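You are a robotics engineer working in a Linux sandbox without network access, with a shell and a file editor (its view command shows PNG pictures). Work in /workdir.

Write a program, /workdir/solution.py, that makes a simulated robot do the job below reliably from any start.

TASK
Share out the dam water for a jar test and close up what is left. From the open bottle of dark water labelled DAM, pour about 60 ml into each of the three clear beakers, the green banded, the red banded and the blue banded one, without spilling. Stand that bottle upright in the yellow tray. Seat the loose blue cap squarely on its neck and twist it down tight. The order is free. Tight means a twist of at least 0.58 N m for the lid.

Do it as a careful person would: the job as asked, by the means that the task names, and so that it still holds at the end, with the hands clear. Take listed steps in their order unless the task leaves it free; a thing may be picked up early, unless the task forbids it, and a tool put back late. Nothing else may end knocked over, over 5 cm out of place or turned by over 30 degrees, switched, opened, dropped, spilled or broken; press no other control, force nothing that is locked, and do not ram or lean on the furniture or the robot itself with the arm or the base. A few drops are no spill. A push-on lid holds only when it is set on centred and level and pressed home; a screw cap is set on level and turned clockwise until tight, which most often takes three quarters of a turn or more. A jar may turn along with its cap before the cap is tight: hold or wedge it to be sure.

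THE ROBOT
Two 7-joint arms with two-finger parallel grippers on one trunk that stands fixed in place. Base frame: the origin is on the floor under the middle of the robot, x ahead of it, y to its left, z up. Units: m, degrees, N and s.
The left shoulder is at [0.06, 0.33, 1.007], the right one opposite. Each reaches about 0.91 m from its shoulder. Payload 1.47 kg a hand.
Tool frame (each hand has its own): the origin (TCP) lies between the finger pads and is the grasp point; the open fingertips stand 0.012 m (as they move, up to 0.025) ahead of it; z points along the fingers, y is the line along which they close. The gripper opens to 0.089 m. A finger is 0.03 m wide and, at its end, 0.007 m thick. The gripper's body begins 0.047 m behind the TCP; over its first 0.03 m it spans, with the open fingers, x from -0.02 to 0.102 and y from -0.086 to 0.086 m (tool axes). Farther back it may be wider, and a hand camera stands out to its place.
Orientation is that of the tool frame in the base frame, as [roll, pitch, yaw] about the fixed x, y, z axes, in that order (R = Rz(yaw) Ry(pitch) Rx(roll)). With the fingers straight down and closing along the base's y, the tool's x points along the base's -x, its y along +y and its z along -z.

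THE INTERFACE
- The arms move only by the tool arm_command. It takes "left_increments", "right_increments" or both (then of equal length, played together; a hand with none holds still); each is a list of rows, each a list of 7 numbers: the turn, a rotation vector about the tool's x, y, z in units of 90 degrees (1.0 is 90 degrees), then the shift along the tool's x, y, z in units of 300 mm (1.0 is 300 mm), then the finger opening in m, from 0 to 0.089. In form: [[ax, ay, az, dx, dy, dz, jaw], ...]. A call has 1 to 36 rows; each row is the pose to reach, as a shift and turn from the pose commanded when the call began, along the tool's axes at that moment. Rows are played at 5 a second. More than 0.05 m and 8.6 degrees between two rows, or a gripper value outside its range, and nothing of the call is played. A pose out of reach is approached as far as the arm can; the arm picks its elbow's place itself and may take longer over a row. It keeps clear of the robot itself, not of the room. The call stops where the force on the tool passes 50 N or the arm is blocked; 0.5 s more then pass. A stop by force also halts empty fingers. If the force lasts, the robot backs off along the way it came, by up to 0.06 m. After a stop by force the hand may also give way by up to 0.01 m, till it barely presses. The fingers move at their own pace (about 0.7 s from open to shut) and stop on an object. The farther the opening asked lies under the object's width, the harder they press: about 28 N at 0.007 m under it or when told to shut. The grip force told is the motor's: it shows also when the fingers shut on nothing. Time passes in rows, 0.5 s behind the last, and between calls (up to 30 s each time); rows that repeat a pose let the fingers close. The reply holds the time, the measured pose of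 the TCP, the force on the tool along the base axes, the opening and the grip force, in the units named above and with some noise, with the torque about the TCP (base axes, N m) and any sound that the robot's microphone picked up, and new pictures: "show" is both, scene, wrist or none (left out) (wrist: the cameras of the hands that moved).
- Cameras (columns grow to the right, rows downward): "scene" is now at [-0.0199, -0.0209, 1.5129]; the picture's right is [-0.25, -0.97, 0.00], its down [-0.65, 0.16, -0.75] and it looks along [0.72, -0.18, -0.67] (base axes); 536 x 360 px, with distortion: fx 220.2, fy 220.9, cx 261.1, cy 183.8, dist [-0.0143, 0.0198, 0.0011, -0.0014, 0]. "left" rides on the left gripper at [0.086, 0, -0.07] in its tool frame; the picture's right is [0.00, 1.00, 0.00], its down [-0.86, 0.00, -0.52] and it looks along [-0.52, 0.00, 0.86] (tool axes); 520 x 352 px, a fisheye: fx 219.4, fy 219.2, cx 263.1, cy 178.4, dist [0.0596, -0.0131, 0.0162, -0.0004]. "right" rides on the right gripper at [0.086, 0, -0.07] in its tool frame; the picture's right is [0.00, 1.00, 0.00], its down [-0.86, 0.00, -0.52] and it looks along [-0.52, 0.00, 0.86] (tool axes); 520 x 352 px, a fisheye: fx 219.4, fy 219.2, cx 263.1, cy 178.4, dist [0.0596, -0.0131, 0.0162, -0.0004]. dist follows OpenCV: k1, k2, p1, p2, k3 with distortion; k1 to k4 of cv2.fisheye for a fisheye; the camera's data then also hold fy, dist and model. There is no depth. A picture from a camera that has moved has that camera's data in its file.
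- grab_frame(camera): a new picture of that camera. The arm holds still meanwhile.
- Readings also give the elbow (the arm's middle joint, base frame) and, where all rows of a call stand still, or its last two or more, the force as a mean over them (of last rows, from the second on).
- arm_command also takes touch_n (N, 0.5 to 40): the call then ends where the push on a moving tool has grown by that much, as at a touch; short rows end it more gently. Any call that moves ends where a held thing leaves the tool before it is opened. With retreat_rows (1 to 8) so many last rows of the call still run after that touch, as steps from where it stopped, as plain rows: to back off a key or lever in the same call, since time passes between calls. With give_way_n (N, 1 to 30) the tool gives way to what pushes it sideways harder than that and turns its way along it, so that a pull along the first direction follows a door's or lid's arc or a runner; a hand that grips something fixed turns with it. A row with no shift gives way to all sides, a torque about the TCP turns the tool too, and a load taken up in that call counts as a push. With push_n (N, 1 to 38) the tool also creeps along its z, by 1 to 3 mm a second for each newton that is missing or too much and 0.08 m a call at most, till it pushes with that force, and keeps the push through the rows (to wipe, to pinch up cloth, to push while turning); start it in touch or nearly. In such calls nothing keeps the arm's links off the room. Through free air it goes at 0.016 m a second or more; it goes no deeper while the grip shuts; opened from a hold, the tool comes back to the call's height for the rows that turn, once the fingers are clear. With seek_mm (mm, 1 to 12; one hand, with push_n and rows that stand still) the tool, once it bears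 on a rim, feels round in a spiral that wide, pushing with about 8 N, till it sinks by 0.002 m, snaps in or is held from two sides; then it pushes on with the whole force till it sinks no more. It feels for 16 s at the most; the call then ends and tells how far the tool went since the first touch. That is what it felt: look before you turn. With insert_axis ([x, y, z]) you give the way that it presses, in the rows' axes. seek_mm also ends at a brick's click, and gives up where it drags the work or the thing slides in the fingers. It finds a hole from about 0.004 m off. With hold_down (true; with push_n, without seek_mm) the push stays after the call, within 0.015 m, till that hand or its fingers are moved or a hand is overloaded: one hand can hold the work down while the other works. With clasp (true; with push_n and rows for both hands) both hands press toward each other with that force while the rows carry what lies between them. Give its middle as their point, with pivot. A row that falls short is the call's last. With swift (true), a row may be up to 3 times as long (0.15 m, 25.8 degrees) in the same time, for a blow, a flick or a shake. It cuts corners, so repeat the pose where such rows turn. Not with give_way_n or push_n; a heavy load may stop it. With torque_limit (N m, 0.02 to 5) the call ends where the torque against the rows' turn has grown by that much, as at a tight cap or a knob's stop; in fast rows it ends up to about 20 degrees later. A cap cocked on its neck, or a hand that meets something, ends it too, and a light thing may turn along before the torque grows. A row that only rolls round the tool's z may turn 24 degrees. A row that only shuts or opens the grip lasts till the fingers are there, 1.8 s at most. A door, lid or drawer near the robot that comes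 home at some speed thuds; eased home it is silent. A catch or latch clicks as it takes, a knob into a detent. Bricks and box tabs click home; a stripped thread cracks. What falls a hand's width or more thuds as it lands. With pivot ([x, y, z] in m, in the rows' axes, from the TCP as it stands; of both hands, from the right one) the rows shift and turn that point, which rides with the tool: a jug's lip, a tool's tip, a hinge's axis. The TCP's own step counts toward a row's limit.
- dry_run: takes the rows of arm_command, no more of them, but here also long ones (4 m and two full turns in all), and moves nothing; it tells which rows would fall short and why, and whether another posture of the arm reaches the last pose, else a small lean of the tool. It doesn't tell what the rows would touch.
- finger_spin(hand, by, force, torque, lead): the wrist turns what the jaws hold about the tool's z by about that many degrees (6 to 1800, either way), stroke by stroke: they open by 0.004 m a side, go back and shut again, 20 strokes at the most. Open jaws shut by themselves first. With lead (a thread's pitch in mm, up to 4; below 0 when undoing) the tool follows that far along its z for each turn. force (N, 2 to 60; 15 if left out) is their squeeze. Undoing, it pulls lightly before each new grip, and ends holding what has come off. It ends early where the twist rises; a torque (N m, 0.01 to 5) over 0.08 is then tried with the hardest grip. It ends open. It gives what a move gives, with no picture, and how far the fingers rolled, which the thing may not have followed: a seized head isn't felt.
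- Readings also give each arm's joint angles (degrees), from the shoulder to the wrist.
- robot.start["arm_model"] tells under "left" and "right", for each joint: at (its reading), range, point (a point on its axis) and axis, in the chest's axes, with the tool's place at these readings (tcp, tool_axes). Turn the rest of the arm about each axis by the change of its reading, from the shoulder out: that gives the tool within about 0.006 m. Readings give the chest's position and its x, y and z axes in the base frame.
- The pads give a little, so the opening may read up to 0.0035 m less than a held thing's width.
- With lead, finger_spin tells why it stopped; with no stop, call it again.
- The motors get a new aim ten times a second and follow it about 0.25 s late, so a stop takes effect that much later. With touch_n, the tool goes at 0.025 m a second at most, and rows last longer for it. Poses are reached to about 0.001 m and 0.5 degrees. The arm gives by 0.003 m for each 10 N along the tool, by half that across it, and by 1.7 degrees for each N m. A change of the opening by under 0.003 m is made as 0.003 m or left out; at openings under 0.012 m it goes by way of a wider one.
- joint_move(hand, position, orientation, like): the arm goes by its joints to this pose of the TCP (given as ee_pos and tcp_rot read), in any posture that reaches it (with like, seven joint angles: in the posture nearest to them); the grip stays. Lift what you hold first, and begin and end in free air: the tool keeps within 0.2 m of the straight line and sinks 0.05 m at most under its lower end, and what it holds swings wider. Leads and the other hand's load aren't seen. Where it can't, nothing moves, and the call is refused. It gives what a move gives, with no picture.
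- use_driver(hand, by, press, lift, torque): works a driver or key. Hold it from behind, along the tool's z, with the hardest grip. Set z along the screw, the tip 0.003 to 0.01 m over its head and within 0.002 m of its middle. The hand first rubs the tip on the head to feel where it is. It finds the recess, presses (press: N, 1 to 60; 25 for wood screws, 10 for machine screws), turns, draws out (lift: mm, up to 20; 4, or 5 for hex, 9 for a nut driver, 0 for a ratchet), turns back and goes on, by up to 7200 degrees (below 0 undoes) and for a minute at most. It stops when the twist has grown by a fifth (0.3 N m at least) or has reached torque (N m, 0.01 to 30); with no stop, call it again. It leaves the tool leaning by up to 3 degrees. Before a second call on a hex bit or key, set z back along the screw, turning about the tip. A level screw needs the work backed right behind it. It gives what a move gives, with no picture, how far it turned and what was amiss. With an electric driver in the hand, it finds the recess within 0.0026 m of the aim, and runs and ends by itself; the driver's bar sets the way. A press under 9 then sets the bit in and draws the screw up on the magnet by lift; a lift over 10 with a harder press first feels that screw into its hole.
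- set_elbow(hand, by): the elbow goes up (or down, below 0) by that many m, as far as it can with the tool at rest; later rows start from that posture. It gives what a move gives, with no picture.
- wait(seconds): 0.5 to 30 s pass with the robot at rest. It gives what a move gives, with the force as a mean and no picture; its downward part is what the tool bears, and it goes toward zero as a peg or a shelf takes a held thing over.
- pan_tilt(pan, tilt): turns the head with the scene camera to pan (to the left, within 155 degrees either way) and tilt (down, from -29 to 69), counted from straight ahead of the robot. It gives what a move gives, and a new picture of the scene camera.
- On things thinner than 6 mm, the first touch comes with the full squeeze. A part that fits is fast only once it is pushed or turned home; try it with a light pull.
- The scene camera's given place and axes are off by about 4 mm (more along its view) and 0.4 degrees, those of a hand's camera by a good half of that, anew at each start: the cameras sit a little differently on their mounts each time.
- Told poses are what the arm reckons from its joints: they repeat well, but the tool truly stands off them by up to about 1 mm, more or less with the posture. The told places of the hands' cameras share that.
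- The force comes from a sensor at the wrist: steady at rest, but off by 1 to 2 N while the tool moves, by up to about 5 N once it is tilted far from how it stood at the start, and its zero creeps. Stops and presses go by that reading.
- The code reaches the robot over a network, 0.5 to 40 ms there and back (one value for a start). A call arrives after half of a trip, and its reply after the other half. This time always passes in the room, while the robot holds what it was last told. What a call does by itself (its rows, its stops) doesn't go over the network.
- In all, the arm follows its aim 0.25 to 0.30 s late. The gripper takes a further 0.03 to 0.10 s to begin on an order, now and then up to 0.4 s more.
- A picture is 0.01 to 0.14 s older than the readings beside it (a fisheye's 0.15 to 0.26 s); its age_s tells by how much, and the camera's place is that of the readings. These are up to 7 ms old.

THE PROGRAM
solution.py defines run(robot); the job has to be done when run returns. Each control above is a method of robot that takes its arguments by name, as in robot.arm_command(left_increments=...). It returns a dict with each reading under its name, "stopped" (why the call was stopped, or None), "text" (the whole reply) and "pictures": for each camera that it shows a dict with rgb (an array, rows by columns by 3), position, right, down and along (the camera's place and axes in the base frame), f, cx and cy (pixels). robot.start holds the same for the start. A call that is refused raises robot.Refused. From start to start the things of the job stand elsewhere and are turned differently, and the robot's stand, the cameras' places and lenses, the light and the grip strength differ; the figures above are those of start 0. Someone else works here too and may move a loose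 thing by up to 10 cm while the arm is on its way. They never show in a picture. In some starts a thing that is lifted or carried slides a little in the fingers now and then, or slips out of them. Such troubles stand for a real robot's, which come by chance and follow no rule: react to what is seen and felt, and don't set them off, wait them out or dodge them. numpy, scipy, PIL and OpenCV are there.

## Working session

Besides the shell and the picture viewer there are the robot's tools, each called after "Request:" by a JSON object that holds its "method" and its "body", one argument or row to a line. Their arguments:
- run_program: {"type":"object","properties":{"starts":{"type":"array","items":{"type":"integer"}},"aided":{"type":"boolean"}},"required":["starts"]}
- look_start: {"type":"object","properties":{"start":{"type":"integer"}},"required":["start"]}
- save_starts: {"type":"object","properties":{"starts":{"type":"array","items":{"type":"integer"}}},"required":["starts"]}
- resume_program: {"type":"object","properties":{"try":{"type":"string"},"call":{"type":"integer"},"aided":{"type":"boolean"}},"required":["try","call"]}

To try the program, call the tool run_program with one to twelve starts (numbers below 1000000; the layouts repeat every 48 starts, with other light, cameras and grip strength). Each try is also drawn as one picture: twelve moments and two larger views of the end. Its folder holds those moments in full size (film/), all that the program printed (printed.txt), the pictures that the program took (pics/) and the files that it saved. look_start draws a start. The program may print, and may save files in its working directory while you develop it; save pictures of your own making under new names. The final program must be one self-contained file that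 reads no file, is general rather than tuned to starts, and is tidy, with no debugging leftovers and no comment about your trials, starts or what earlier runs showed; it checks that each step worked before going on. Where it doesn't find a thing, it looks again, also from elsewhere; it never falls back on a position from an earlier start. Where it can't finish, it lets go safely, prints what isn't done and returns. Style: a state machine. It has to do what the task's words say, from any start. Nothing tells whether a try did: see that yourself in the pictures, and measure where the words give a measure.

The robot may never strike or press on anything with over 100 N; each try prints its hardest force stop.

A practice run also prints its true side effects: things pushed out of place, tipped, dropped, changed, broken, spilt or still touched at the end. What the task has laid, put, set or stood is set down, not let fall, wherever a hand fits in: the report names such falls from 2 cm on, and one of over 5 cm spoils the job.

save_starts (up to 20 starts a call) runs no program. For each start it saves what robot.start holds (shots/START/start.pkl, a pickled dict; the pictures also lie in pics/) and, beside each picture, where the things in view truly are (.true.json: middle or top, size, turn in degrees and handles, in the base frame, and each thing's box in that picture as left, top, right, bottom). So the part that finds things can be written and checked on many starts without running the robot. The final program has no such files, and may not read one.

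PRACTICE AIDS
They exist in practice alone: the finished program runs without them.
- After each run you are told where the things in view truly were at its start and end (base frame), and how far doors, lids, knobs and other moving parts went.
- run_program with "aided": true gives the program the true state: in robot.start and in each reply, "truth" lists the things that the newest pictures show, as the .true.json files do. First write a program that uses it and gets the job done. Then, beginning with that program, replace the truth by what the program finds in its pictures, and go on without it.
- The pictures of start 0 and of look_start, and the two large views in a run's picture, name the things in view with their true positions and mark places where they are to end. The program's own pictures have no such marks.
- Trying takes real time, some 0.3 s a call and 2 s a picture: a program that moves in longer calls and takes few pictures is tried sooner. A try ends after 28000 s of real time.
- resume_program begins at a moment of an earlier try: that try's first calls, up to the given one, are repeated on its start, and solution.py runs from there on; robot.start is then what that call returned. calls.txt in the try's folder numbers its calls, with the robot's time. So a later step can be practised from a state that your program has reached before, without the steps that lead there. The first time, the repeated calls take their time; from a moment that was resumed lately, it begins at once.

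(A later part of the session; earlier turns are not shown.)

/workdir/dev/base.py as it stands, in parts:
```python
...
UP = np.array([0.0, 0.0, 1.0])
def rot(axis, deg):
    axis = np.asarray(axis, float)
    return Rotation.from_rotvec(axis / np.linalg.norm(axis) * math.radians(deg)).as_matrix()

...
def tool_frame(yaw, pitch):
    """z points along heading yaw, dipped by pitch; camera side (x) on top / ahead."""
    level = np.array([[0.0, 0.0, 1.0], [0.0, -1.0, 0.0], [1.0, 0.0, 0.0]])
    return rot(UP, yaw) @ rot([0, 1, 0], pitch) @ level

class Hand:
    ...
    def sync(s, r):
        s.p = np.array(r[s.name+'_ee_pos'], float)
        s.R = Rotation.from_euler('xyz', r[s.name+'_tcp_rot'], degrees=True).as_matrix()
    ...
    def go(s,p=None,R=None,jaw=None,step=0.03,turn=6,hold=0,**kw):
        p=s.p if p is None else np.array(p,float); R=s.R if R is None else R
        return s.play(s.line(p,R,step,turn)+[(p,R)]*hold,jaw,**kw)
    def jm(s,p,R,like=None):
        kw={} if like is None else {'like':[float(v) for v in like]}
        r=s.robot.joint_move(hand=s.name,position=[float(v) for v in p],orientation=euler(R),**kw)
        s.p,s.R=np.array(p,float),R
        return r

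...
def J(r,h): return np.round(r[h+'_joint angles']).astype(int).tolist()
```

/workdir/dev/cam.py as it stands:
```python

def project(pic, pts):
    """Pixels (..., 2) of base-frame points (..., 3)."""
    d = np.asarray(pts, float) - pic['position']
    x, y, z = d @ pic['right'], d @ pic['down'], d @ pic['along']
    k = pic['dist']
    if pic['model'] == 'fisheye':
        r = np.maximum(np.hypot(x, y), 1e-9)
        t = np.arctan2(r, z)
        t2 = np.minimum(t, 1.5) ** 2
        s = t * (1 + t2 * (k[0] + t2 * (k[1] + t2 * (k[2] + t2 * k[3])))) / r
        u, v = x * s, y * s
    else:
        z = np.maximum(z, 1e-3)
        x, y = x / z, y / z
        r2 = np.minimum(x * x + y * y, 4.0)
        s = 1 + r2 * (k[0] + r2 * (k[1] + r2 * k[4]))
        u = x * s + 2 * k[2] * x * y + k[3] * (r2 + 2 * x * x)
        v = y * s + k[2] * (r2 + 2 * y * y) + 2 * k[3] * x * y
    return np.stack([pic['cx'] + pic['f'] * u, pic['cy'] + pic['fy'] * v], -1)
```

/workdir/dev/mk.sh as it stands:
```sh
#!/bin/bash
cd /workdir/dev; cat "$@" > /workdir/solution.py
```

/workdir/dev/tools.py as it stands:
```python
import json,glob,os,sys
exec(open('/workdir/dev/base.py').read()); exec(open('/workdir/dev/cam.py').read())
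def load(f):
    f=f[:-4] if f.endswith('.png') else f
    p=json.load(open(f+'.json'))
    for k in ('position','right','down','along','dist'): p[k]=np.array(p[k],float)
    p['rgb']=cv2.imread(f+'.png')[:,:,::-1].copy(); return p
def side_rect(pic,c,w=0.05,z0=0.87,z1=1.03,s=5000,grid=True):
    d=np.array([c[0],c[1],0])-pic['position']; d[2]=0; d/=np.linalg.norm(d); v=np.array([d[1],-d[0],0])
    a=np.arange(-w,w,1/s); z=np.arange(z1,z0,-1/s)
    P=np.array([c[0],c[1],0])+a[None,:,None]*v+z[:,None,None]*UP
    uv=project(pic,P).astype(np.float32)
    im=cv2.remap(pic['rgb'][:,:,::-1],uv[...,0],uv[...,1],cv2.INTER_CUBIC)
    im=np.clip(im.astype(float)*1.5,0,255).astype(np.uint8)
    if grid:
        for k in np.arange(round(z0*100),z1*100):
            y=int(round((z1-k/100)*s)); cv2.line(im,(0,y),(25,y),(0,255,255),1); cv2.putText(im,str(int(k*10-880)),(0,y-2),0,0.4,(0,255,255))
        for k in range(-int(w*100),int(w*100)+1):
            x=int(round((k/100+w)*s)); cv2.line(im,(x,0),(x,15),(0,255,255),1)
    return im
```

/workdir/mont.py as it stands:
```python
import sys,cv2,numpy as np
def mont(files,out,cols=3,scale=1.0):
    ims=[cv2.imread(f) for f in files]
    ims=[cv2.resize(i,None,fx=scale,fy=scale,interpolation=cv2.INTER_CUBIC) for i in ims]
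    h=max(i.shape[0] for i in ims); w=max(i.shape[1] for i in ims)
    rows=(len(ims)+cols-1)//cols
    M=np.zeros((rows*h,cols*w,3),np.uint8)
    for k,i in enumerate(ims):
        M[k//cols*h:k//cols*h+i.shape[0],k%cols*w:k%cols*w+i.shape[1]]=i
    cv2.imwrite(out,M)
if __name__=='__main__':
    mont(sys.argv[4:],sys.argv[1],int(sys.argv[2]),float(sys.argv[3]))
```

View /tmp/m.png

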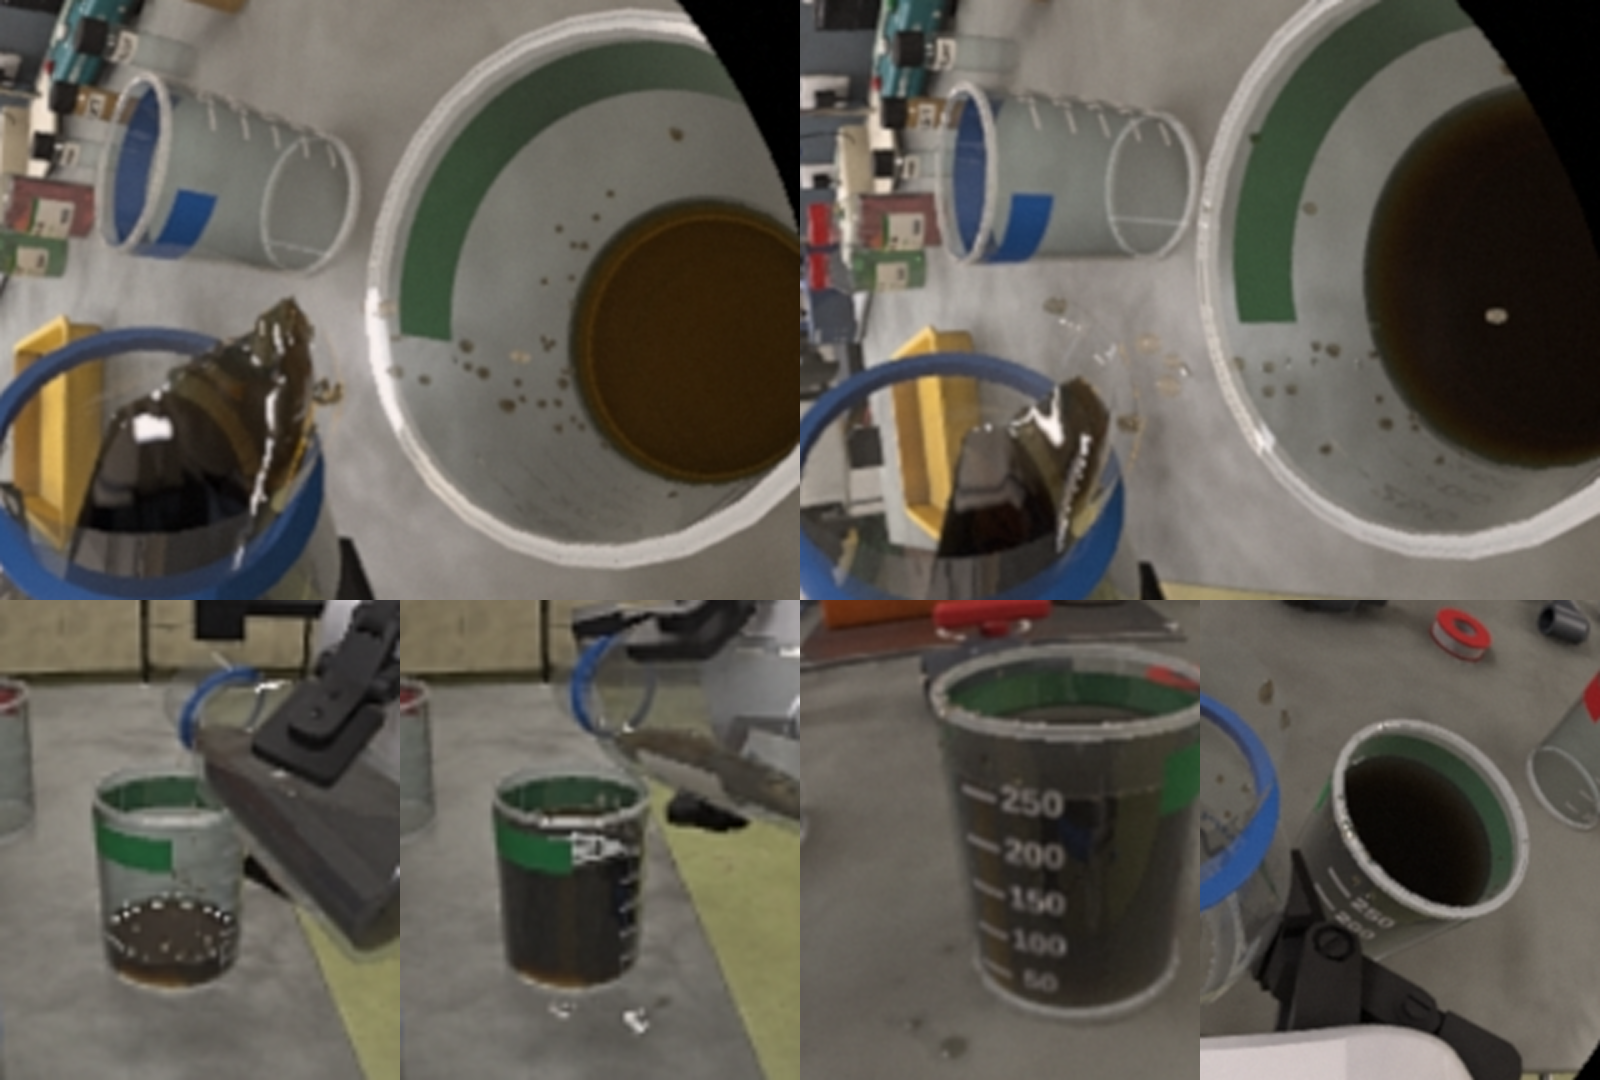

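```bash
cd /workdir/dev && cat >> tools.py <<'E'
def plane_rect(pic,o,a,b,ra,rb,s=3000,tick=0.02):
    A=np.arange(ra[0],ra[1],1/s); Bv=np.arange(rb[1],rb[0],-1/s)
    P=np.array(o)+A[None,:,None]*np.array(a)+Bv[:,None,None]*np.array(b)
    uv=project(pic,P).astype(np.float32)
    im=cv2.remap(pic['rgb'][:,:,::-1],uv[...,0],uv[...,1],cv2.INTER_CUBIC)
    if tick:
      for k in np.arange(math.ceil(rb[0]/tick),rb[1]/tick):
        y=int(round((rb[1]-k*tick)*s)); im[y%im.shape[0],::6]=(0,255,255); cv2.putText(im,'%d'%round(k*tick*1000),(0,y-2),0,0.4,(0,255,255))
      for k in np.arange(math.ceil(ra[0]/tick),ra[1]/tick):
        x=int(round((k*tick-ra[0])*s)); im[::6,x%im.shape[1]]=(0,255,255); cv2.putText(im,'%d'%round(k*tick*1000),(x+1,12),0,0.4,(0,255,255))
    return im
E
python3 - <<'E'
from tools import *
d='/workdir/runs/006_start0/pics/'
o=[0.45,-0.25,1.15]
ims=[plane_rect(load(d+n),o,[-1,0,0],[0,0,1],(-0.04,0.42),(-0.12,0.12),s=1700) for n in ('058_left','060_left','065_left')]
t=plane_rect(load('/workdir/runs/005_start0/pics/029_right'),[0,0,0.88],[0,-1,0],[1,0,0],(0.0,0.783),(0.44,0.96),s=1000,tick=0.05)
w=min(ims[0].shape[1],t.shape[1]); h=ims[0].shape[0]
cv2.imwrite('/tmp/m.png',np.vstack([np.hstack([ims[0][:,:w],ims[1][:,:w]]),np.hstack([ims[2][:,:w],t[-h:,:w]])]))
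E
```

```text
(no output)
```

View /tmp/m.png

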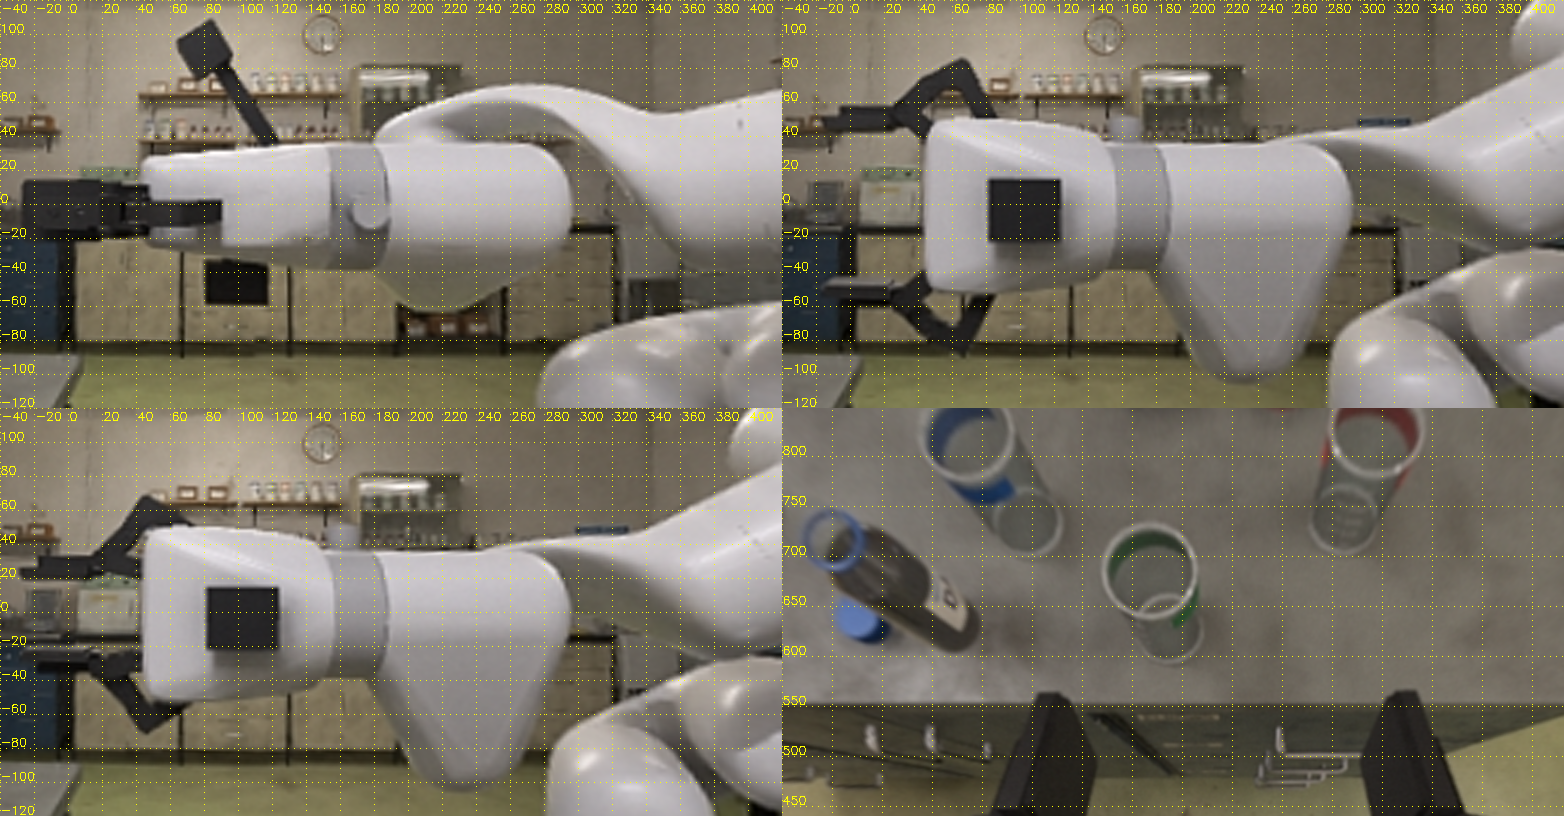

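```bash
cd /workdir/dev && cat > e4.py <<'E'
def brief(r,h='right'):
    return '\n'.join(l for l in r['text'].split('\n') if not l.startswith(('chest','head','left_' if h=='right' else 'right_')) and 'elbow' not in l)
def run(robot):
    L,H=Hand(robot,'left'),Hand(robot,'right')
    B=np.array([0.628,-0.172,0.88]); C=np.array([0.63,-0.088,0.88])
    r=L.jm([0.45,0.25,1.15],tool_frame(-20,10),like=[0,-20,0,140,0,0,0]); print(J(r,'left'))
    Rc=tool_frame(90,90)
    r=H.jm(C+UP*0.18,Rc,like=[20,20,0,70,0,90,0]); print(J(r,'right'))
    r=H.go(C+UP*0.06,jaw=0.062,show='wrist',hold=2)
    r=H.go(C+UP*0.015,step=0.005,touch_n=3); print(brief(r))
    r=H.go(H.p+UP*0.002)
    r=H.go(jaw=0.03,hold=5,show='wrist'); print(brief(r)); hc=H.p[2]-0.88
    r=H.go(C+UP*0.22,show='wrist',hold=2)
    Rh=tool_frame(-35,5); g=B+UP*0.048
    r=L.go(g-Rh[:,2]*0.12+UP*0.02,Rh); print(J(r,'left'))
    r=L.go(g,step=0.015); r=L.go(jaw=0.04,hold=5,show='wrist'); print(J(r,'left'),r['left_width'],r['left_ft_force'])
    Rs=tool_frame(20,90)
    r=H.go(B+UP*(0.133+hc+0.03),Rs,show='wrist',hold=2); print(J(r,'right')); robot.grab_frame(camera='left')
    r=H.go(B+UP*(0.133+hc+0.004),step=0.01,show='wrist',hold=2); robot.grab_frame(camera='left')
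    r=H.go(B+UP*(0.133+hc-0.02),step=0.002,touch_n=4,show='wrist'); print(brief(r),'cap bottom at',r['right_ee_pos'][2]-hc-0.88); robot.grab_frame(camera='left')
    r=H.go(hold=6,push_n=8); print(brief(r)); H.sync(r)
    for i in range(3):
        r=robot.finger_spin(hand='right',by=540,force=20,torque=0.75,lead=3); print(brief(r)); robot.grab_frame(camera='left')
        if 'no stop' not in r['text']: break
    H.sync(r); robot.grab_frame(camera='right')
    r=H.go(jaw=0.02,hold=5); print(brief(r))
    for i in range(6):
        r=H.go(R=H.R@rot([0,0,1],1),hold=3); print(r['right_moment'],r['left_moment'],r['right_tcp_rot'])
    H.go(jaw=0.07,hold=4); H.go(H.p+UP*0.05); robot.grab_frame(camera='left')
    L.go(jaw=0.089,hold=4); L.go(L.p-Rh[:,2]*0.1,show='wrist',hold=2)
E
./mk.sh base.py e4.py
```

```text
(no output)
```

Request:
{"method": "run_program", "body": {
  "starts": [0],
  "aided": true
}}

```text
start 0: the program ran to its end; ended at 75 s after 32 calls; force stops 0; side effects: none; picture: runs/008_start0/film.png
truly, at the start (base frame, m): sample bottle middle [0.628, -0.172, 0.946], turned 33.0 degrees; green banded beaker middle [0.624, -0.388, 0.925], turned -125.0 degrees; red banded beaker middle [0.732, -0.562, 0.925], turned -106.0 degrees; blue banded beaker middle [0.73, -0.247, 0.925], turned 15.0 degrees; yellow fittings tray top [0.69, 0.178, 0.883], turned -101.0 degrees; lid middle [0.63, -0.088, 0.888], turned 0.0 degrees
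truly, at the end (base frame, m): sample bottle middle [0.628, -0.171, 0.946], turned 40.0 degrees; green banded beaker middle [0.624, -0.388, 0.925], turned -125.0 degrees; red banded beaker middle [0.732, -0.562, 0.925], turned -106.0 degrees; blue banded beaker middle [0.73, -0.247, 0.925], turned 15.0 degrees; yellow fittings tray top [0.69, 0.178, 0.883], turned -101.0 degrees; lid middle [0.628, -0.171, 1.008], turned 39.0 degrees; sample vial middle [0.9, -0.16, 0.922], turned -90.0 degrees; sample vial middle [0.9, -0.225, 0.922], turned -90.0 degrees; sample vial middle [0.9, -0.095, 0.922], turned -90.0 degrees; fittings tray middle [0.69, 0.178, 0.9], turned -101.0 degrees; sample vial middle [0.9, -0.03, 0.922], turned -90.0 degrees; ball valve handle middle [0.88, -0.38, 0.94], turned to -0.0 degrees (shut 0.0, open 90.0); lid middle [0.9, 0.067, 1.008], turned -90.0 degrees; ball valve middle [0.88, -0.38, 0.902], turned -80.0 degrees; pH four buffer bottle middle [0.9, 0.067, 0.946], turned -90.0 degrees; lid middle [0.9, 0.172, 1.008], turned -90.0 degrees
truly, parts that move: ball valve handle turns from 0 (shut) to 90 (open) degrees: -0 at the start, -0 to -0 on the way, -0 at the end
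.47, 0.2, 2.18]
right_moment: [-0.05, 0.05, 0.01]
right_width: 0.0415
right_finger_force: 27.6
right_joint angles: [-11.1, 42.0, 48.9, 81.7, -32.3, 70.8, -48.9]
right joints allow a turn about the tool's z of: [240.0, -140.0]
[73, 41, -29, 127, 14, -65, 14]
[64, 58, -28, 97, 13, -52, 17] 0.0583 [0.4, -0.7, 0.8]
[-11, 29, 40, 68, -18, 89, 5]
STOP stopped in row 10 (right hand): the force on the tool changed by as much as was asked; the commanded pose now lies on the row's line, as far along as the tool got
t: 30.1
right_ee_pos: [0.6279, -0.1719, 1.0264]
right_tcp_rot: [-180.0, -0.1, 20.2]
right_ft_force: [1.2, -0.1, 0.1]
right_moment: [-0.06, -0.08, 0.0]
right_width: 0.0412
right_finger_force: 27.8
right_joint angles: [-13.2, 27.5, 39.7, 76.6, -17.3, 81.8, 5.6]
right joints allow a turn about the tool's z of: [180.0, -200.0]
stopped in row 10 (right hand): the force on the tool changed by as much as was asked; the commanded pose now lies on the row's line, as far along as the tool got cap bottom at 0.12329999999999985
t: 32.0
right_ee_pos: [0.6284, -0.1717, 1.0264]
right_tcp_rot: [-180.0, -0.2, 20.2]
right_ft_force: [0.9, -0.1, 8.4]
right_mean force: [-0.32, 0.15, 7.17]
right_moment: [0.18, 0.45, 0.04]
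right_width: 0.0412
right_finger_force: 27.9
right_joint angles: [-13.1, 27.5, 39.7, 76.7, -17.3, 81.6, 5.5]
right joints allow a turn about the tool's z of: [180.0, -200.0]
t: 58.1
right_ee_pos: [0.6278, -0.171, 1.0243]
right_tcp_rot: [180.0, -0.6, -3.9]
right_ft_force: [0.0, 0.1, 0.1]
right_mean force: [0.2, 0.11, 0.05]
right_moment: [-0.02, 0.01, 0.0]
right_width: 0.0611
right_finger_force: 0.1
right_joint angles: [-2.1, 23.9, 23.6, 78.1, -9.7, 79.4, 25.3]
fingers rolled: 240.0
strokes: 4
stopped: the twist at the wrist rose to the torque asked for
t: 60.5
right_ee_pos: [0.6278, -0.171, 1.0244]
right_tcp_rot: [180.0, -0.6, -3.9]
right_ft_force: [0.0, -0.2, 0.2]
right_mean force: [-0.08, -0.12, 0.16]
right_moment: [0.0, 0.01, 0.0]
right_width: 0.0415
right_finger_force: 28.3
right_joint angles: [-2.1, 23.9, 23.6, 78.1, -9.7, 79.4, 25.4]
right joints allow a turn about the tool's z of: [160.0, -220.0]
[-0.04, 0.02, 0.25] [-0.06, 0.07, -0.27] [180.0, -0.5, -4.5]
[0.0, -0.02, 0.51] [-0.06, 0.09, -0.48] [179.9, -0.5, -5.1]
[-0.01, 0.02, 0.78] [-0.07, 0.11, -0.71] [179.9, -0.5, -5.7]
[0.01, 0.01, 0.96] [-0.1, 0.06, -0.88] [179.8, -0.5, -6.3]
[0.14, 0.06, 0.64] [-0.11, -0.02, -0.62] [179.9, -0.5, -7.7]
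[0.08, 0.06, 0.88] [-0.13, -0.04, -0.84] [180.0, -0.4, -8.3]
```

```bash
cd /workdir/runs/008_start0; head -14 printed.txt; ls pics/*.png | tail -n +4 | tr '\n' ' '; python3 ../../mont.py /tmp/m.png 4 0.8 $(ls pics/*.png | tail -n +4 | grep -v scene)
```

```text
[39, -54, -16, 170, 31, -22, -41]
[-3, 40, 50, 56, -30, 95, -54]
STOP stopped in row 9 (right hand): the force on the tool changed by as much as was asked; the commanded pose now lies on the row's line, as far along as the tool got
t: 9.9
right_ee_pos: [0.6301, -0.0881, 0.9011]
right_tcp_rot: [179.9, 0.0, 90.0]
right_ft_force: [-0.1, 0.0, 0.5]
right_moment: [-0.04, 0.04, 0.01]
right_width: 0.062
right_finger_force: 0.2
right_joint angles: [-11.1, 42.2, 48.8, 82.0, -32.5, 70.4, -48.7]
right joints allow a turn about the tool's z of: [240.0, -140.0]
stopped in row 9 (right hand): the force on the tool changed by as much as was asked; the commanded pose now lies on the row's line, as far along as the tool got
t: 12.5
pics/004_right.png pics/008_right.png pics/009_right.png pics/013_left.png pics/014_right.png pics/016_left.png pics/017_right.png pics/018_left.png pics/019_right.png pics/020_left.png pics/025_left.png pics/026_right.png pics/038_left.png pics/040_left.png 
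```

View /tmp/m.png

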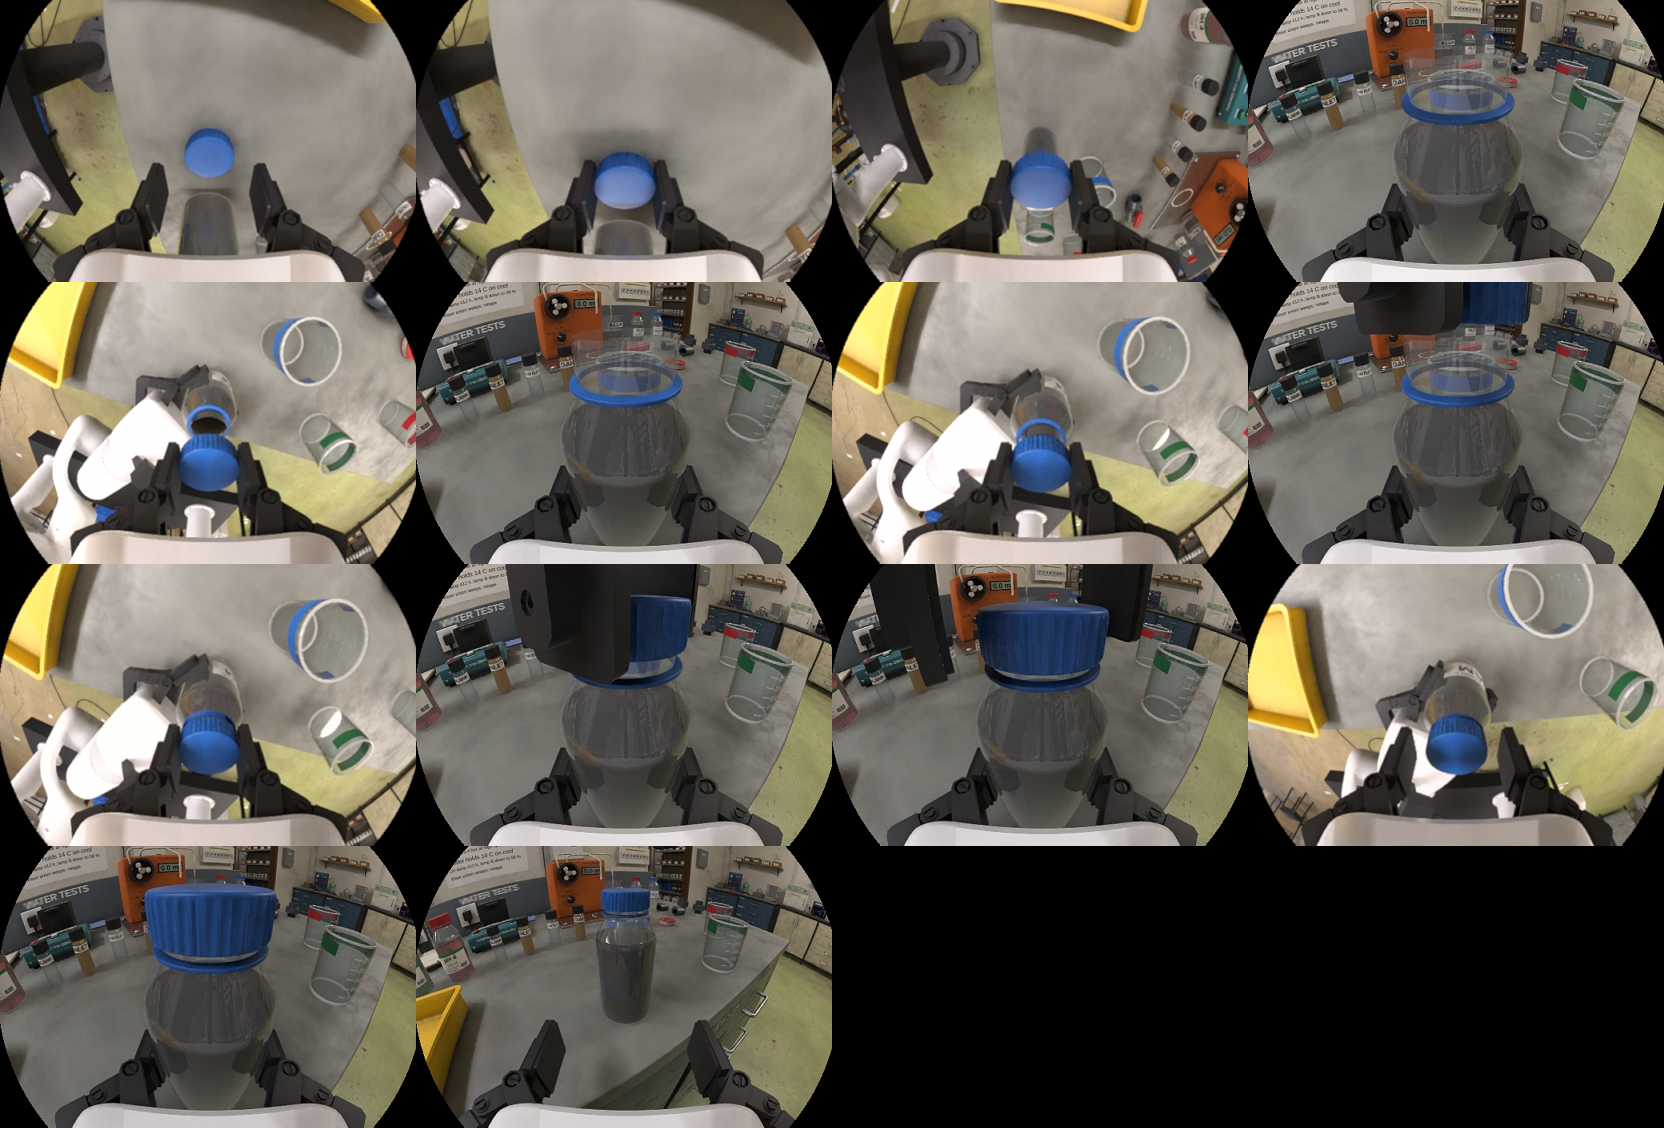

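```bash
cd /workdir/dev && cat > e5.py <<'E'
def run(robot):
    L,H=Hand(robot,'left'),Hand(robot,'right')
    for h,y in ((H,-0.28),(L,0.28)):
        r=h.jm([0.47,y,1.18],tool_frame(0,35),like=[-10,-25,0,130,0,20,0]); print(r['t'],J(r,h.name),r[h.name+'_elbow'])
    robot.grab_frame(camera='left'); robot.grab_frame(camera='right')
E
./mk.sh base.py e5.py
```

```text
(no output)
```

Request:
{"method": "run_program", "body": {
  "starts": [1,2,3,4,5,6,7,8,9,10,11,12]
}}

```text
start 1: the program ran to its end; ended at 8 s after 4 calls; force stops 0; side effects: none; picture: runs/009_start1/film.png
truly, at the start (base frame, m): sample bottle middle [0.663, -0.169, 0.946], turned 88.0 degrees; green banded beaker middle [0.756, -0.246, 0.925], turned 14.0 degrees; red banded beaker middle [0.775, -0.414, 0.925], turned 158.0 degrees; blue banded beaker middle [0.659, -0.46, 0.925], turned -142.0 degrees; yellow fittings tray top [0.695, 0.281, 0.883], turned -98.0 degrees; lid middle [0.63, -0.059, 0.888], turned 0.0 degrees; lid middle [0.9, 0.096, 1.008], turned -90.0 degrees; fittings tray middle [0.695, 0.281, 0.9], turned -98.0 degrees; lid middle [0.9, 0.201, 1.008], turned -90.0 degrees; pH four buffer bottle middle [0.9, 0.096, 0.946], turned -90.0 degrees
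truly, at the end (base frame, m): sample bottle middle [0.663, -0.169, 0.946], turned 88.0 degrees; green banded beaker middle [0.756, -0.246, 0.925], turned 14.0 degrees; red banded beaker middle [0.775, -0.414, 0.925], turned 158.0 degrees; blue banded beaker middle [0.659, -0.46, 0.925], turned -142.0 degrees; yellow fittings tray top [0.695, 0.281, 0.883], turned -98.0 degrees; fittings tray middle [0.695, 0.281, 0.9], turned -98.0 degrees; lid middle [0.63, -0.059, 0.888], turned 0.0 degrees
4.0 [10, -48, -2, 147, -19, 27, 22] [-0.119, -0.3651, 1.242]
8.0 [11, -48, -2, 147, -19, 27, 21] [-0.1179, 0.3661, 1.2431]

start 2: the program ran to its end; ended at 8 s after 4 calls; force stops 0; side effects: none; picture: runs/009_start2/film.png
truly, at the start (base frame, m): sample bottle middle [0.76, 0.255, 0.946], turned 2.0 degrees; green banded beaker middle [0.757, -0.057, 0.925], turned -81.0 degrees; red banded beaker middle [0.592, -0.216, 0.925], turned -60.0 degrees; blue banded beaker middle [0.711, -0.185, 0.925], turned -166.0 degrees; yellow fittings tray top [0.727, 0.557, 0.883], turned 83.0 degrees
truly, at the end (base frame, m): sample bottle middle [0.76, 0.255, 0.946], turned 2.0 degrees; green banded beaker middle [0.757, -0.057, 0.925], turned -81.0 degrees; red banded beaker middle [0.592, -0.216, 0.925], turned -60.0 degrees; blue banded beaker middle [0.711, -0.185, 0.925], turned -166.0 degrees; yellow fittings tray top [0.727, 0.557, 0.883], turned 83.0 degrees; lid middle [0.63, 0.144, 0.888], turned 0.0 degrees
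4.0 [11, -48, -2, 147, -19, 28, 21] [-0.1182, -0.3672, 1.2429]
7.9 [10, -48, -1, 147, -18, 27, 21] [-0.1189, 0.364, 1.243]

start 3: the program ran to its end; ended at 8 s after 4 calls; force stops 0; side effects: none; picture: runs/009_start3/film.png
truly, at the start (base frame, m): sample bottle middle [0.837, 0.069, 0.946], turned 40.0 degrees; green banded beaker middle [0.8, -0.107, 0.925], turned 156.0 degrees; red banded beaker middle [0.689, -0.47, 0.925], turned -174.0 degrees; blue banded beaker middle [0.801, -0.303, 0.925], turned -84.0 degrees; yellow fittings tray top [0.74, 0.401, 0.883], turned -109.0 degrees
truly, at the end (base frame, m): sample bottle middle [0.837, 0.069, 0.946], turned 40.0 degrees; green banded beaker middle [0.8, -0.107, 0.925], turned 156.0 degrees; red banded beaker middle [0.689, -0.47, 0.925], turned -174.0 degrees; blue banded beaker middle [0.801, -0.303, 0.925], turned -84.0 degrees; yellow fittings tray top [0.74, 0.401, 0.883], turned -109.0 degrees; fittings tray middle [0.74, 0.401, 0.9], turned -109.0 degrees; lid middle [0.68, 0.032, 0.888], turned 0.0 degrees
3.9 [10, -48, -1, 147, -18, 27, 21] [-0.1189, -0.363, 1.243]
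7.7 [11, -48, -2, 147, -19, 27, 21] [-0.1179, 0.365, 1.243]

start 4: the program ran to its end; ended at 8 s after 4 calls; force stops 0; side effects: none; picture: runs/009_start4/film.png
truly, at the start (base frame, m): sample bottle middle [0.758, -0.115, 0.946], turned -175.0 degrees; green banded beaker middle [0.751, -0.215, 0.925], turned 65.0 degrees; red banded beaker middle [0.774, -0.378, 0.925], turned -43.0 degrees; blue banded beaker middle [0.648, -0.404, 0.925], turned 174.0 degrees; yellow fittings tray top [0.695, 0.318, 0.883], turned -55.0 degrees
truly, at the end (base frame, m): sample bottle middle [0.758, -0.115, 0.946], turned -175.0 degrees; green banded beaker middle [0.751, -0.215, 0.925], turned 65.0 degrees; red banded beaker middle [0.774, -0.378, 0.925], turned -43.0 degrees; blue banded beaker middle [0.648, -0.404, 0.925], turned 174.0 degrees; yellow fittings tray top [0.695, 0.318, 0.883], turned -55.0 degrees; fittings tray middle [0.695, 0.318, 0.9], turned -55.0 degrees; lid middle [0.63, 0.019, 0.888], turned 0.0 degrees
3.8 [10, -48, -1, 147, -18, 27, 21] [-0.119, -0.3642, 1.242]
7.7 [10, -48, -2, 147, -18, 27, 21] [-0.1179, 0.3639, 1.2429]

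start 5: the program ran to its end; ended at 8 s after 4 calls; force stops 0; side effects: none; picture: runs/009_start5/film.png
truly, at the start (base frame, m): sample bottle middle [0.698, 0.397, 0.946], turned 48.0 degrees; green banded beaker middle [0.693, -0.032, 0.925], turned -85.0 degrees; red banded beaker middle [0.725, -0.182, 0.925], turned -165.0 degrees; blue banded beaker middle [0.612, 0.123, 0.925], turned 17.0 degrees; yellow fittings tray top [0.675, 0.624, 0.883], turned -97.0 degrees
truly, at the end (base frame, m): sample bottle middle [0.698, 0.397, 0.946], turned 48.0 degrees; green banded beaker middle [0.693, -0.032, 0.925], turned -85.0 degrees; red banded beaker middle [0.725, -0.182, 0.925], turned -165.0 degrees; blue banded beaker middle [0.612, 0.123, 0.925], turned 17.0 degrees; yellow fittings tray top [0.675, 0.624, 0.883], turned -97.0 degrees; lid middle [0.63, 0.291, 0.888], turned 0.0 degrees
3.7 [11, -48, -2, 147, -18, 27, 21] [-0.119, -0.3651, 1.2429]
7.5 [10, -48, -1, 147, -18, 27, 21] [-0.1192, 0.363, 1.2428]

start 6: the program ran to its end; ended at 8 s after 4 calls; force stops 0; side effects: none; picture: runs/009_start6/film.png
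truly, at the start (base frame, m): sample bottle middle [0.827, 0.062, 0.946], turned -41.0 degrees; green banded beaker middle [0.837, -0.169, 0.925], turned -129.0 degrees; red banded beaker middle [0.763, -0.293, 0.925], turned -154.0 degrees; blue banded beaker middle [0.72, 0.005, 0.925], turned -180.0 degrees; yellow fittings tray top [0.709, 0.27, 0.883], turned 0.0 degrees
truly, at the end (base frame, m): sample bottle middle [0.827, 0.062, 0.946], turned -41.0 degrees; green banded beaker middle [0.837, -0.169, 0.925], turned -129.0 degrees; red banded beaker middle [0.763, -0.293, 0.925], turned -154.0 degrees; blue banded beaker middle [0.72, 0.005, 0.925], turned -180.0 degrees; yellow fittings tray top [0.709, 0.27, 0.883], turned 0.0 degrees; fittings tray middle [0.709, 0.27, 0.9], turned 0.0 degrees; lid middle [0.629, 0.07, 0.888], turned 0.0 degrees
3.9 [10, -48, -1, 147, -18, 27, 21] [-0.12, -0.362, 1.2421]
7.9 [10, -48, -1, 147, -18, 27, 21] [-0.1189, 0.3631, 1.2432]

start 7: the program ran to its end; ended at 8 s after 4 calls; force stops 0; side effects: none; picture: runs/009_start7/film.png
truly, at the start (base frame, m): sample bottle middle [0.761, -0.002, 0.946], turned -160.0 degrees; green banded beaker middle [0.843, -0.126, 0.925], turned 109.0 degrees; red banded beaker middle [0.759, -0.346, 0.925], turned -114.0 degrees; blue banded beaker middle [0.71, -0.204, 0.925], turned -39.0 degrees; yellow fittings tray top [0.739, 0.249, 0.883], turned -2.0 degrees
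truly, at the end (base frame, m): sample bottle middle [0.761, -0.002, 0.946], turned -160.0 degrees; green banded beaker middle [0.843, -0.126, 0.925], turned 109.0 degrees; red banded beaker middle [0.759, -0.346, 0.925], turned -114.0 degrees; blue banded beaker middle [0.71, -0.204, 0.925], turned -39.0 degrees; yellow fittings tray top [0.739, 0.249, 0.883], turned -2.0 degrees; fittings tray middle [0.739, 0.249, 0.9], turned -2.0 degrees; lid middle [0.68, -0.006, 0.888], turned 0.0 degrees
3.9 [10, -48, -1, 147, -19, 27, 21] [-0.119, -0.3638, 1.243]
7.8 [10, -48, -2, 147, -19, 27, 21] [-0.119, 0.365, 1.242]

start 8: the program ran to its end; ended at 8 s after 4 calls; force stops 0; side effects: none; picture: runs/009_start8/film.png
truly, at the start (base frame, m): sample bottle middle [0.747, 0.117, 0.946], turned 14.0 degrees; green banded beaker middle [0.75, -0.101, 0.925], turned -119.0 degrees; red banded beaker middle [0.624, -0.328, 0.925], turned 146.0 degrees; blue banded beaker middle [0.629, -0.057, 0.925], turned 21.0 degrees; yellow fittings tray top [0.693, 0.38, 0.883], turned 81.0 degrees
truly, at the end (base frame, m): sample bottle middle [0.747, 0.117, 0.946], turned 14.0 degrees; green banded beaker middle [0.75, -0.101, 0.925], turned -119.0 degrees; red banded beaker middle [0.624, -0.328, 0.925], turned 146.0 degrees; blue banded beaker middle [0.629, -0.057, 0.925], turned 21.0 degrees; yellow fittings tray top [0.693, 0.38, 0.883], turned 81.0 degrees; fittings tray middle [0.693, 0.38, 0.9], turned 81.0 degrees; lid middle [0.63, 0.084, 0.888], turned 0.0 degrees
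3.9 [10, -48, -2, 147, -19, 27, 21] [-0.1179, -0.3651, 1.2431]
7.8 [10, -48, -2, 147, -19, 27, 21] [-0.119, 0.364, 1.242]

start 9: the program ran to its end; ended at 8 s after 4 calls; force stops 0; side effects: none; picture: runs/009_start9/film.png
truly, at the start (base frame, m): sample bottle middle [0.793, -0.161, 0.946], turned 112.0 degrees; green banded beaker middle [0.669, -0.322, 0.925], turned -176.0 degrees; red banded beaker middle [0.717, -0.511, 0.925], turned 93.0 degrees; blue banded beaker middle [0.816, -0.363, 0.925], turned -60.0 degrees; yellow fittings tray top [0.743, 0.123, 0.883], turned 137.0 degrees; lid middle [0.68, -0.105, 0.888], turned 0.0 degrees; fittings tray middle [0.743, 0.123, 0.9], turned 137.0 degrees
truly, at the end (base frame, m): sample bottle middle [0.793, -0.161, 0.946], turned 112.0 degrees; green banded beaker middle [0.669, -0.322, 0.925], turned -176.0 degrees; red banded beaker middle [0.717, -0.511, 0.925], turned 93.0 degrees; blue banded beaker middle [0.816, -0.363, 0.925], turned -60.0 degrees; yellow fittings tray top [0.743, 0.123, 0.883], turned 137.0 degrees; lid middle [0.68, -0.105, 0.888], turned 0.0 degrees; fittings tray middle [0.743, 0.123, 0.9], turned 137.0 degrees
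3.9 [10, -48, -2, 147, -19, 27, 22] [-0.119, -0.3639, 1.243]
7.8 [11, -48, -2, 147, -20, 27, 22] [-0.1189, 0.366, 1.242]

start 10: the program ran to its end; ended at 8 s after 4 calls; force stops 0; side effects: none; picture: runs/009_start10/film.png
truly, at the start (base frame, m): sample bottle middle [0.801, -0.105, 0.946], turned -104.0 degrees; green banded beaker middle [0.842, -0.35, 0.925], turned -108.0 degrees; red banded beaker middle [0.796, -0.465, 0.925], turned -158.0 degrees; blue banded beaker middle [0.662, -0.304, 0.925], turned -150.0 degrees; yellow fittings tray top [0.74, 0.288, 0.883], turned 137.0 degrees
truly, at the end (base frame, m): sample bottle middle [0.801, -0.105, 0.946], turned -104.0 degrees; green banded beaker middle [0.842, -0.35, 0.925], turned -108.0 degrees; red banded beaker middle [0.796, -0.465, 0.925], turned -158.0 degrees; blue banded beaker middle [0.662, -0.304, 0.925], turned -150.0 degrees; yellow fittings tray top [0.74, 0.288, 0.883], turned 137.0 degrees; fittings tray middle [0.74, 0.288, 0.9], turned 137.0 degrees; lid middle [0.68, -0.046, 0.888], turned 0.0 degrees
3.8 [10, -48, -1, 147, -19, 27, 22] [-0.1189, -0.364, 1.242]
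7.6 [10, -48, -2, 147, -18, 27, 21] [-0.1189, 0.3639, 1.2431]

start 11: the program ran to its end; ended at 8 s after 4 calls; force stops 0; side effects: none; picture: runs/009_start11/film.png
truly, at the start (base frame, m): sample bottle middle [0.784, 0.282, 0.946], turned -147.0 degrees; green banded beaker middle [0.594, -0.029, 0.925], turned -155.0 degrees; red banded beaker middle [0.758, -0.348, 0.925], turned -77.0 degrees; blue banded beaker middle [0.731, -0.093, 0.925], turned -155.0 degrees; yellow fittings tray top [0.715, 0.497, 0.883], turned -172.0 degrees
truly, at the end (base frame, m): sample bottle middle [0.784, 0.282, 0.946], turned -147.0 degrees; green banded beaker middle [0.594, -0.029, 0.925], turned -155.0 degrees; red banded beaker middle [0.758, -0.348, 0.925], turned -77.0 degrees; blue banded beaker middle [0.731, -0.093, 0.925], turned -155.0 degrees; yellow fittings tray top [0.715, 0.497, 0.883], turned -172.0 degrees; lid middle [0.63, 0.175, 0.888], turned 0.0 degrees; fittings tray middle [0.715, 0.497, 0.9], turned -172.0 degrees
3.9 [11, -48, -2, 147, -19, 27, 21] [-0.1191, -0.3652, 1.242]
7.9 [11, -48, -2, 147, -19, 27, 21] [-0.1189, 0.3652, 1.243]

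start 12: the program ran to its end; ended at 8 s after 4 calls; force stops 0; side effects: none; picture: runs/009_start12/film.png
truly, at the start (base frame, m): sample bottle middle [0.72, 0.034, 0.946], turned -140.0 degrees; green banded beaker middle [0.698, -0.195, 0.925], turned -35.0 degrees; red banded beaker middle [0.581, -0.447, 0.925], turned -80.0 degrees; blue banded beaker middle [0.588, -0.16, 0.925], turned -16.0 degrees; yellow fittings tray top [0.648, 0.236, 0.883], turned -93.0 degrees; lid middle [0.63, -0.023, 0.888], turned 0.0 degrees
truly, at the end (base frame, m): sample bottle middle [0.72, 0.034, 0.946], turned -140.0 degrees; green banded beaker middle [0.698, -0.195, 0.925], turned -35.0 degrees; red banded beaker middle [0.581, -0.447, 0.925], turned -80.0 degrees; blue banded beaker middle [0.588, -0.16, 0.925], turned -16.0 degrees; yellow fittings tray top [0.648, 0.236, 0.883], turned -93.0 degrees; fittings tray middle [0.648, 0.236, 0.9], turned -93.0 degrees; lid middle [0.63, -0.023, 0.888], turned 0.0 degrees
3.9 [11, -48, -2, 147, -19, 27, 21] [-0.1191, -0.365, 1.2421]
7.9 [10, -48, -1, 147, -18, 27, 20] [-0.119, 0.363, 1.242]
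```

```bash
ls /workdir/runs
```

```text
002_start1
005_start0
006_start0
007_start0
008_start0
009_start1
009_start10
009_start11
009_start12
009_start2
009_start3
009_start4
009_start5
009_start6
009_start7
009_start8
009_start9
```

```bash
cd /workdir/dev
cat > truth.py <<'E'
import json
CAP={1:(.63,-.059),2:(.63,.144),3:(.68,.032),4:(.63,.019),5:(.63,.291),6:(.629,.07),7:(.68,-.006),8:(.63,.084),9:(.68,-.105),10:(.68,-.046),11:(.63,.175),12:(.63,-.023)}
def truth(s):
    s%=48; T={}
    for c in ['scene','left','right']:
        for t in json.load(open(f'/workdir/shots/{s}/pics/000_{c}.true.json'))['things']:
            n=t['name']; p=t.get('centre',t.get('top'))
            if n=='sample bottle': T['bottle']=p[:2]
            elif n.endswith('beaker'): T[n.split()[0]]=p[:2]
            elif n=='yellow fittings tray': T['tray']=p[:2]+[t['yaw']]
            elif n=='lid' and p[2]<0.9: T['cap']=p[:2]
    if s in CAP: T['cap']=list(CAP[s])
    return T
E
python3 - <<'E'
from tools import *
rows=[]
for s in (3,6,9,12):
    d=f'/workdir/runs/009_start{s}/pics/'
    l=load(sorted(glob.glob(d+'*_left.png'))[-1]); r=load(sorted(glob.glob(d+'*_right.png'))[-1])
    a=plane_rect(l,[0,0,0.88],[0,-1,0],[1,0,0],(-0.6,0.2),(0.5,1.05),s=700,tick=0.1)
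    b=plane_rect(r,[0,0,0.88],[0,-1,0],[1,0,0],(-0.1,0.7),(0.5,1.05),s=700,tick=0.1)
    rows.append(np.hstack([a[:385,:560],b[:385,:560],cv2.resize(r['rgb'][:,:,::-1],(569,385))]))
cv2.imwrite('/tmp/m.png',np.vstack(rows))
E
```

```text
(no output)
```

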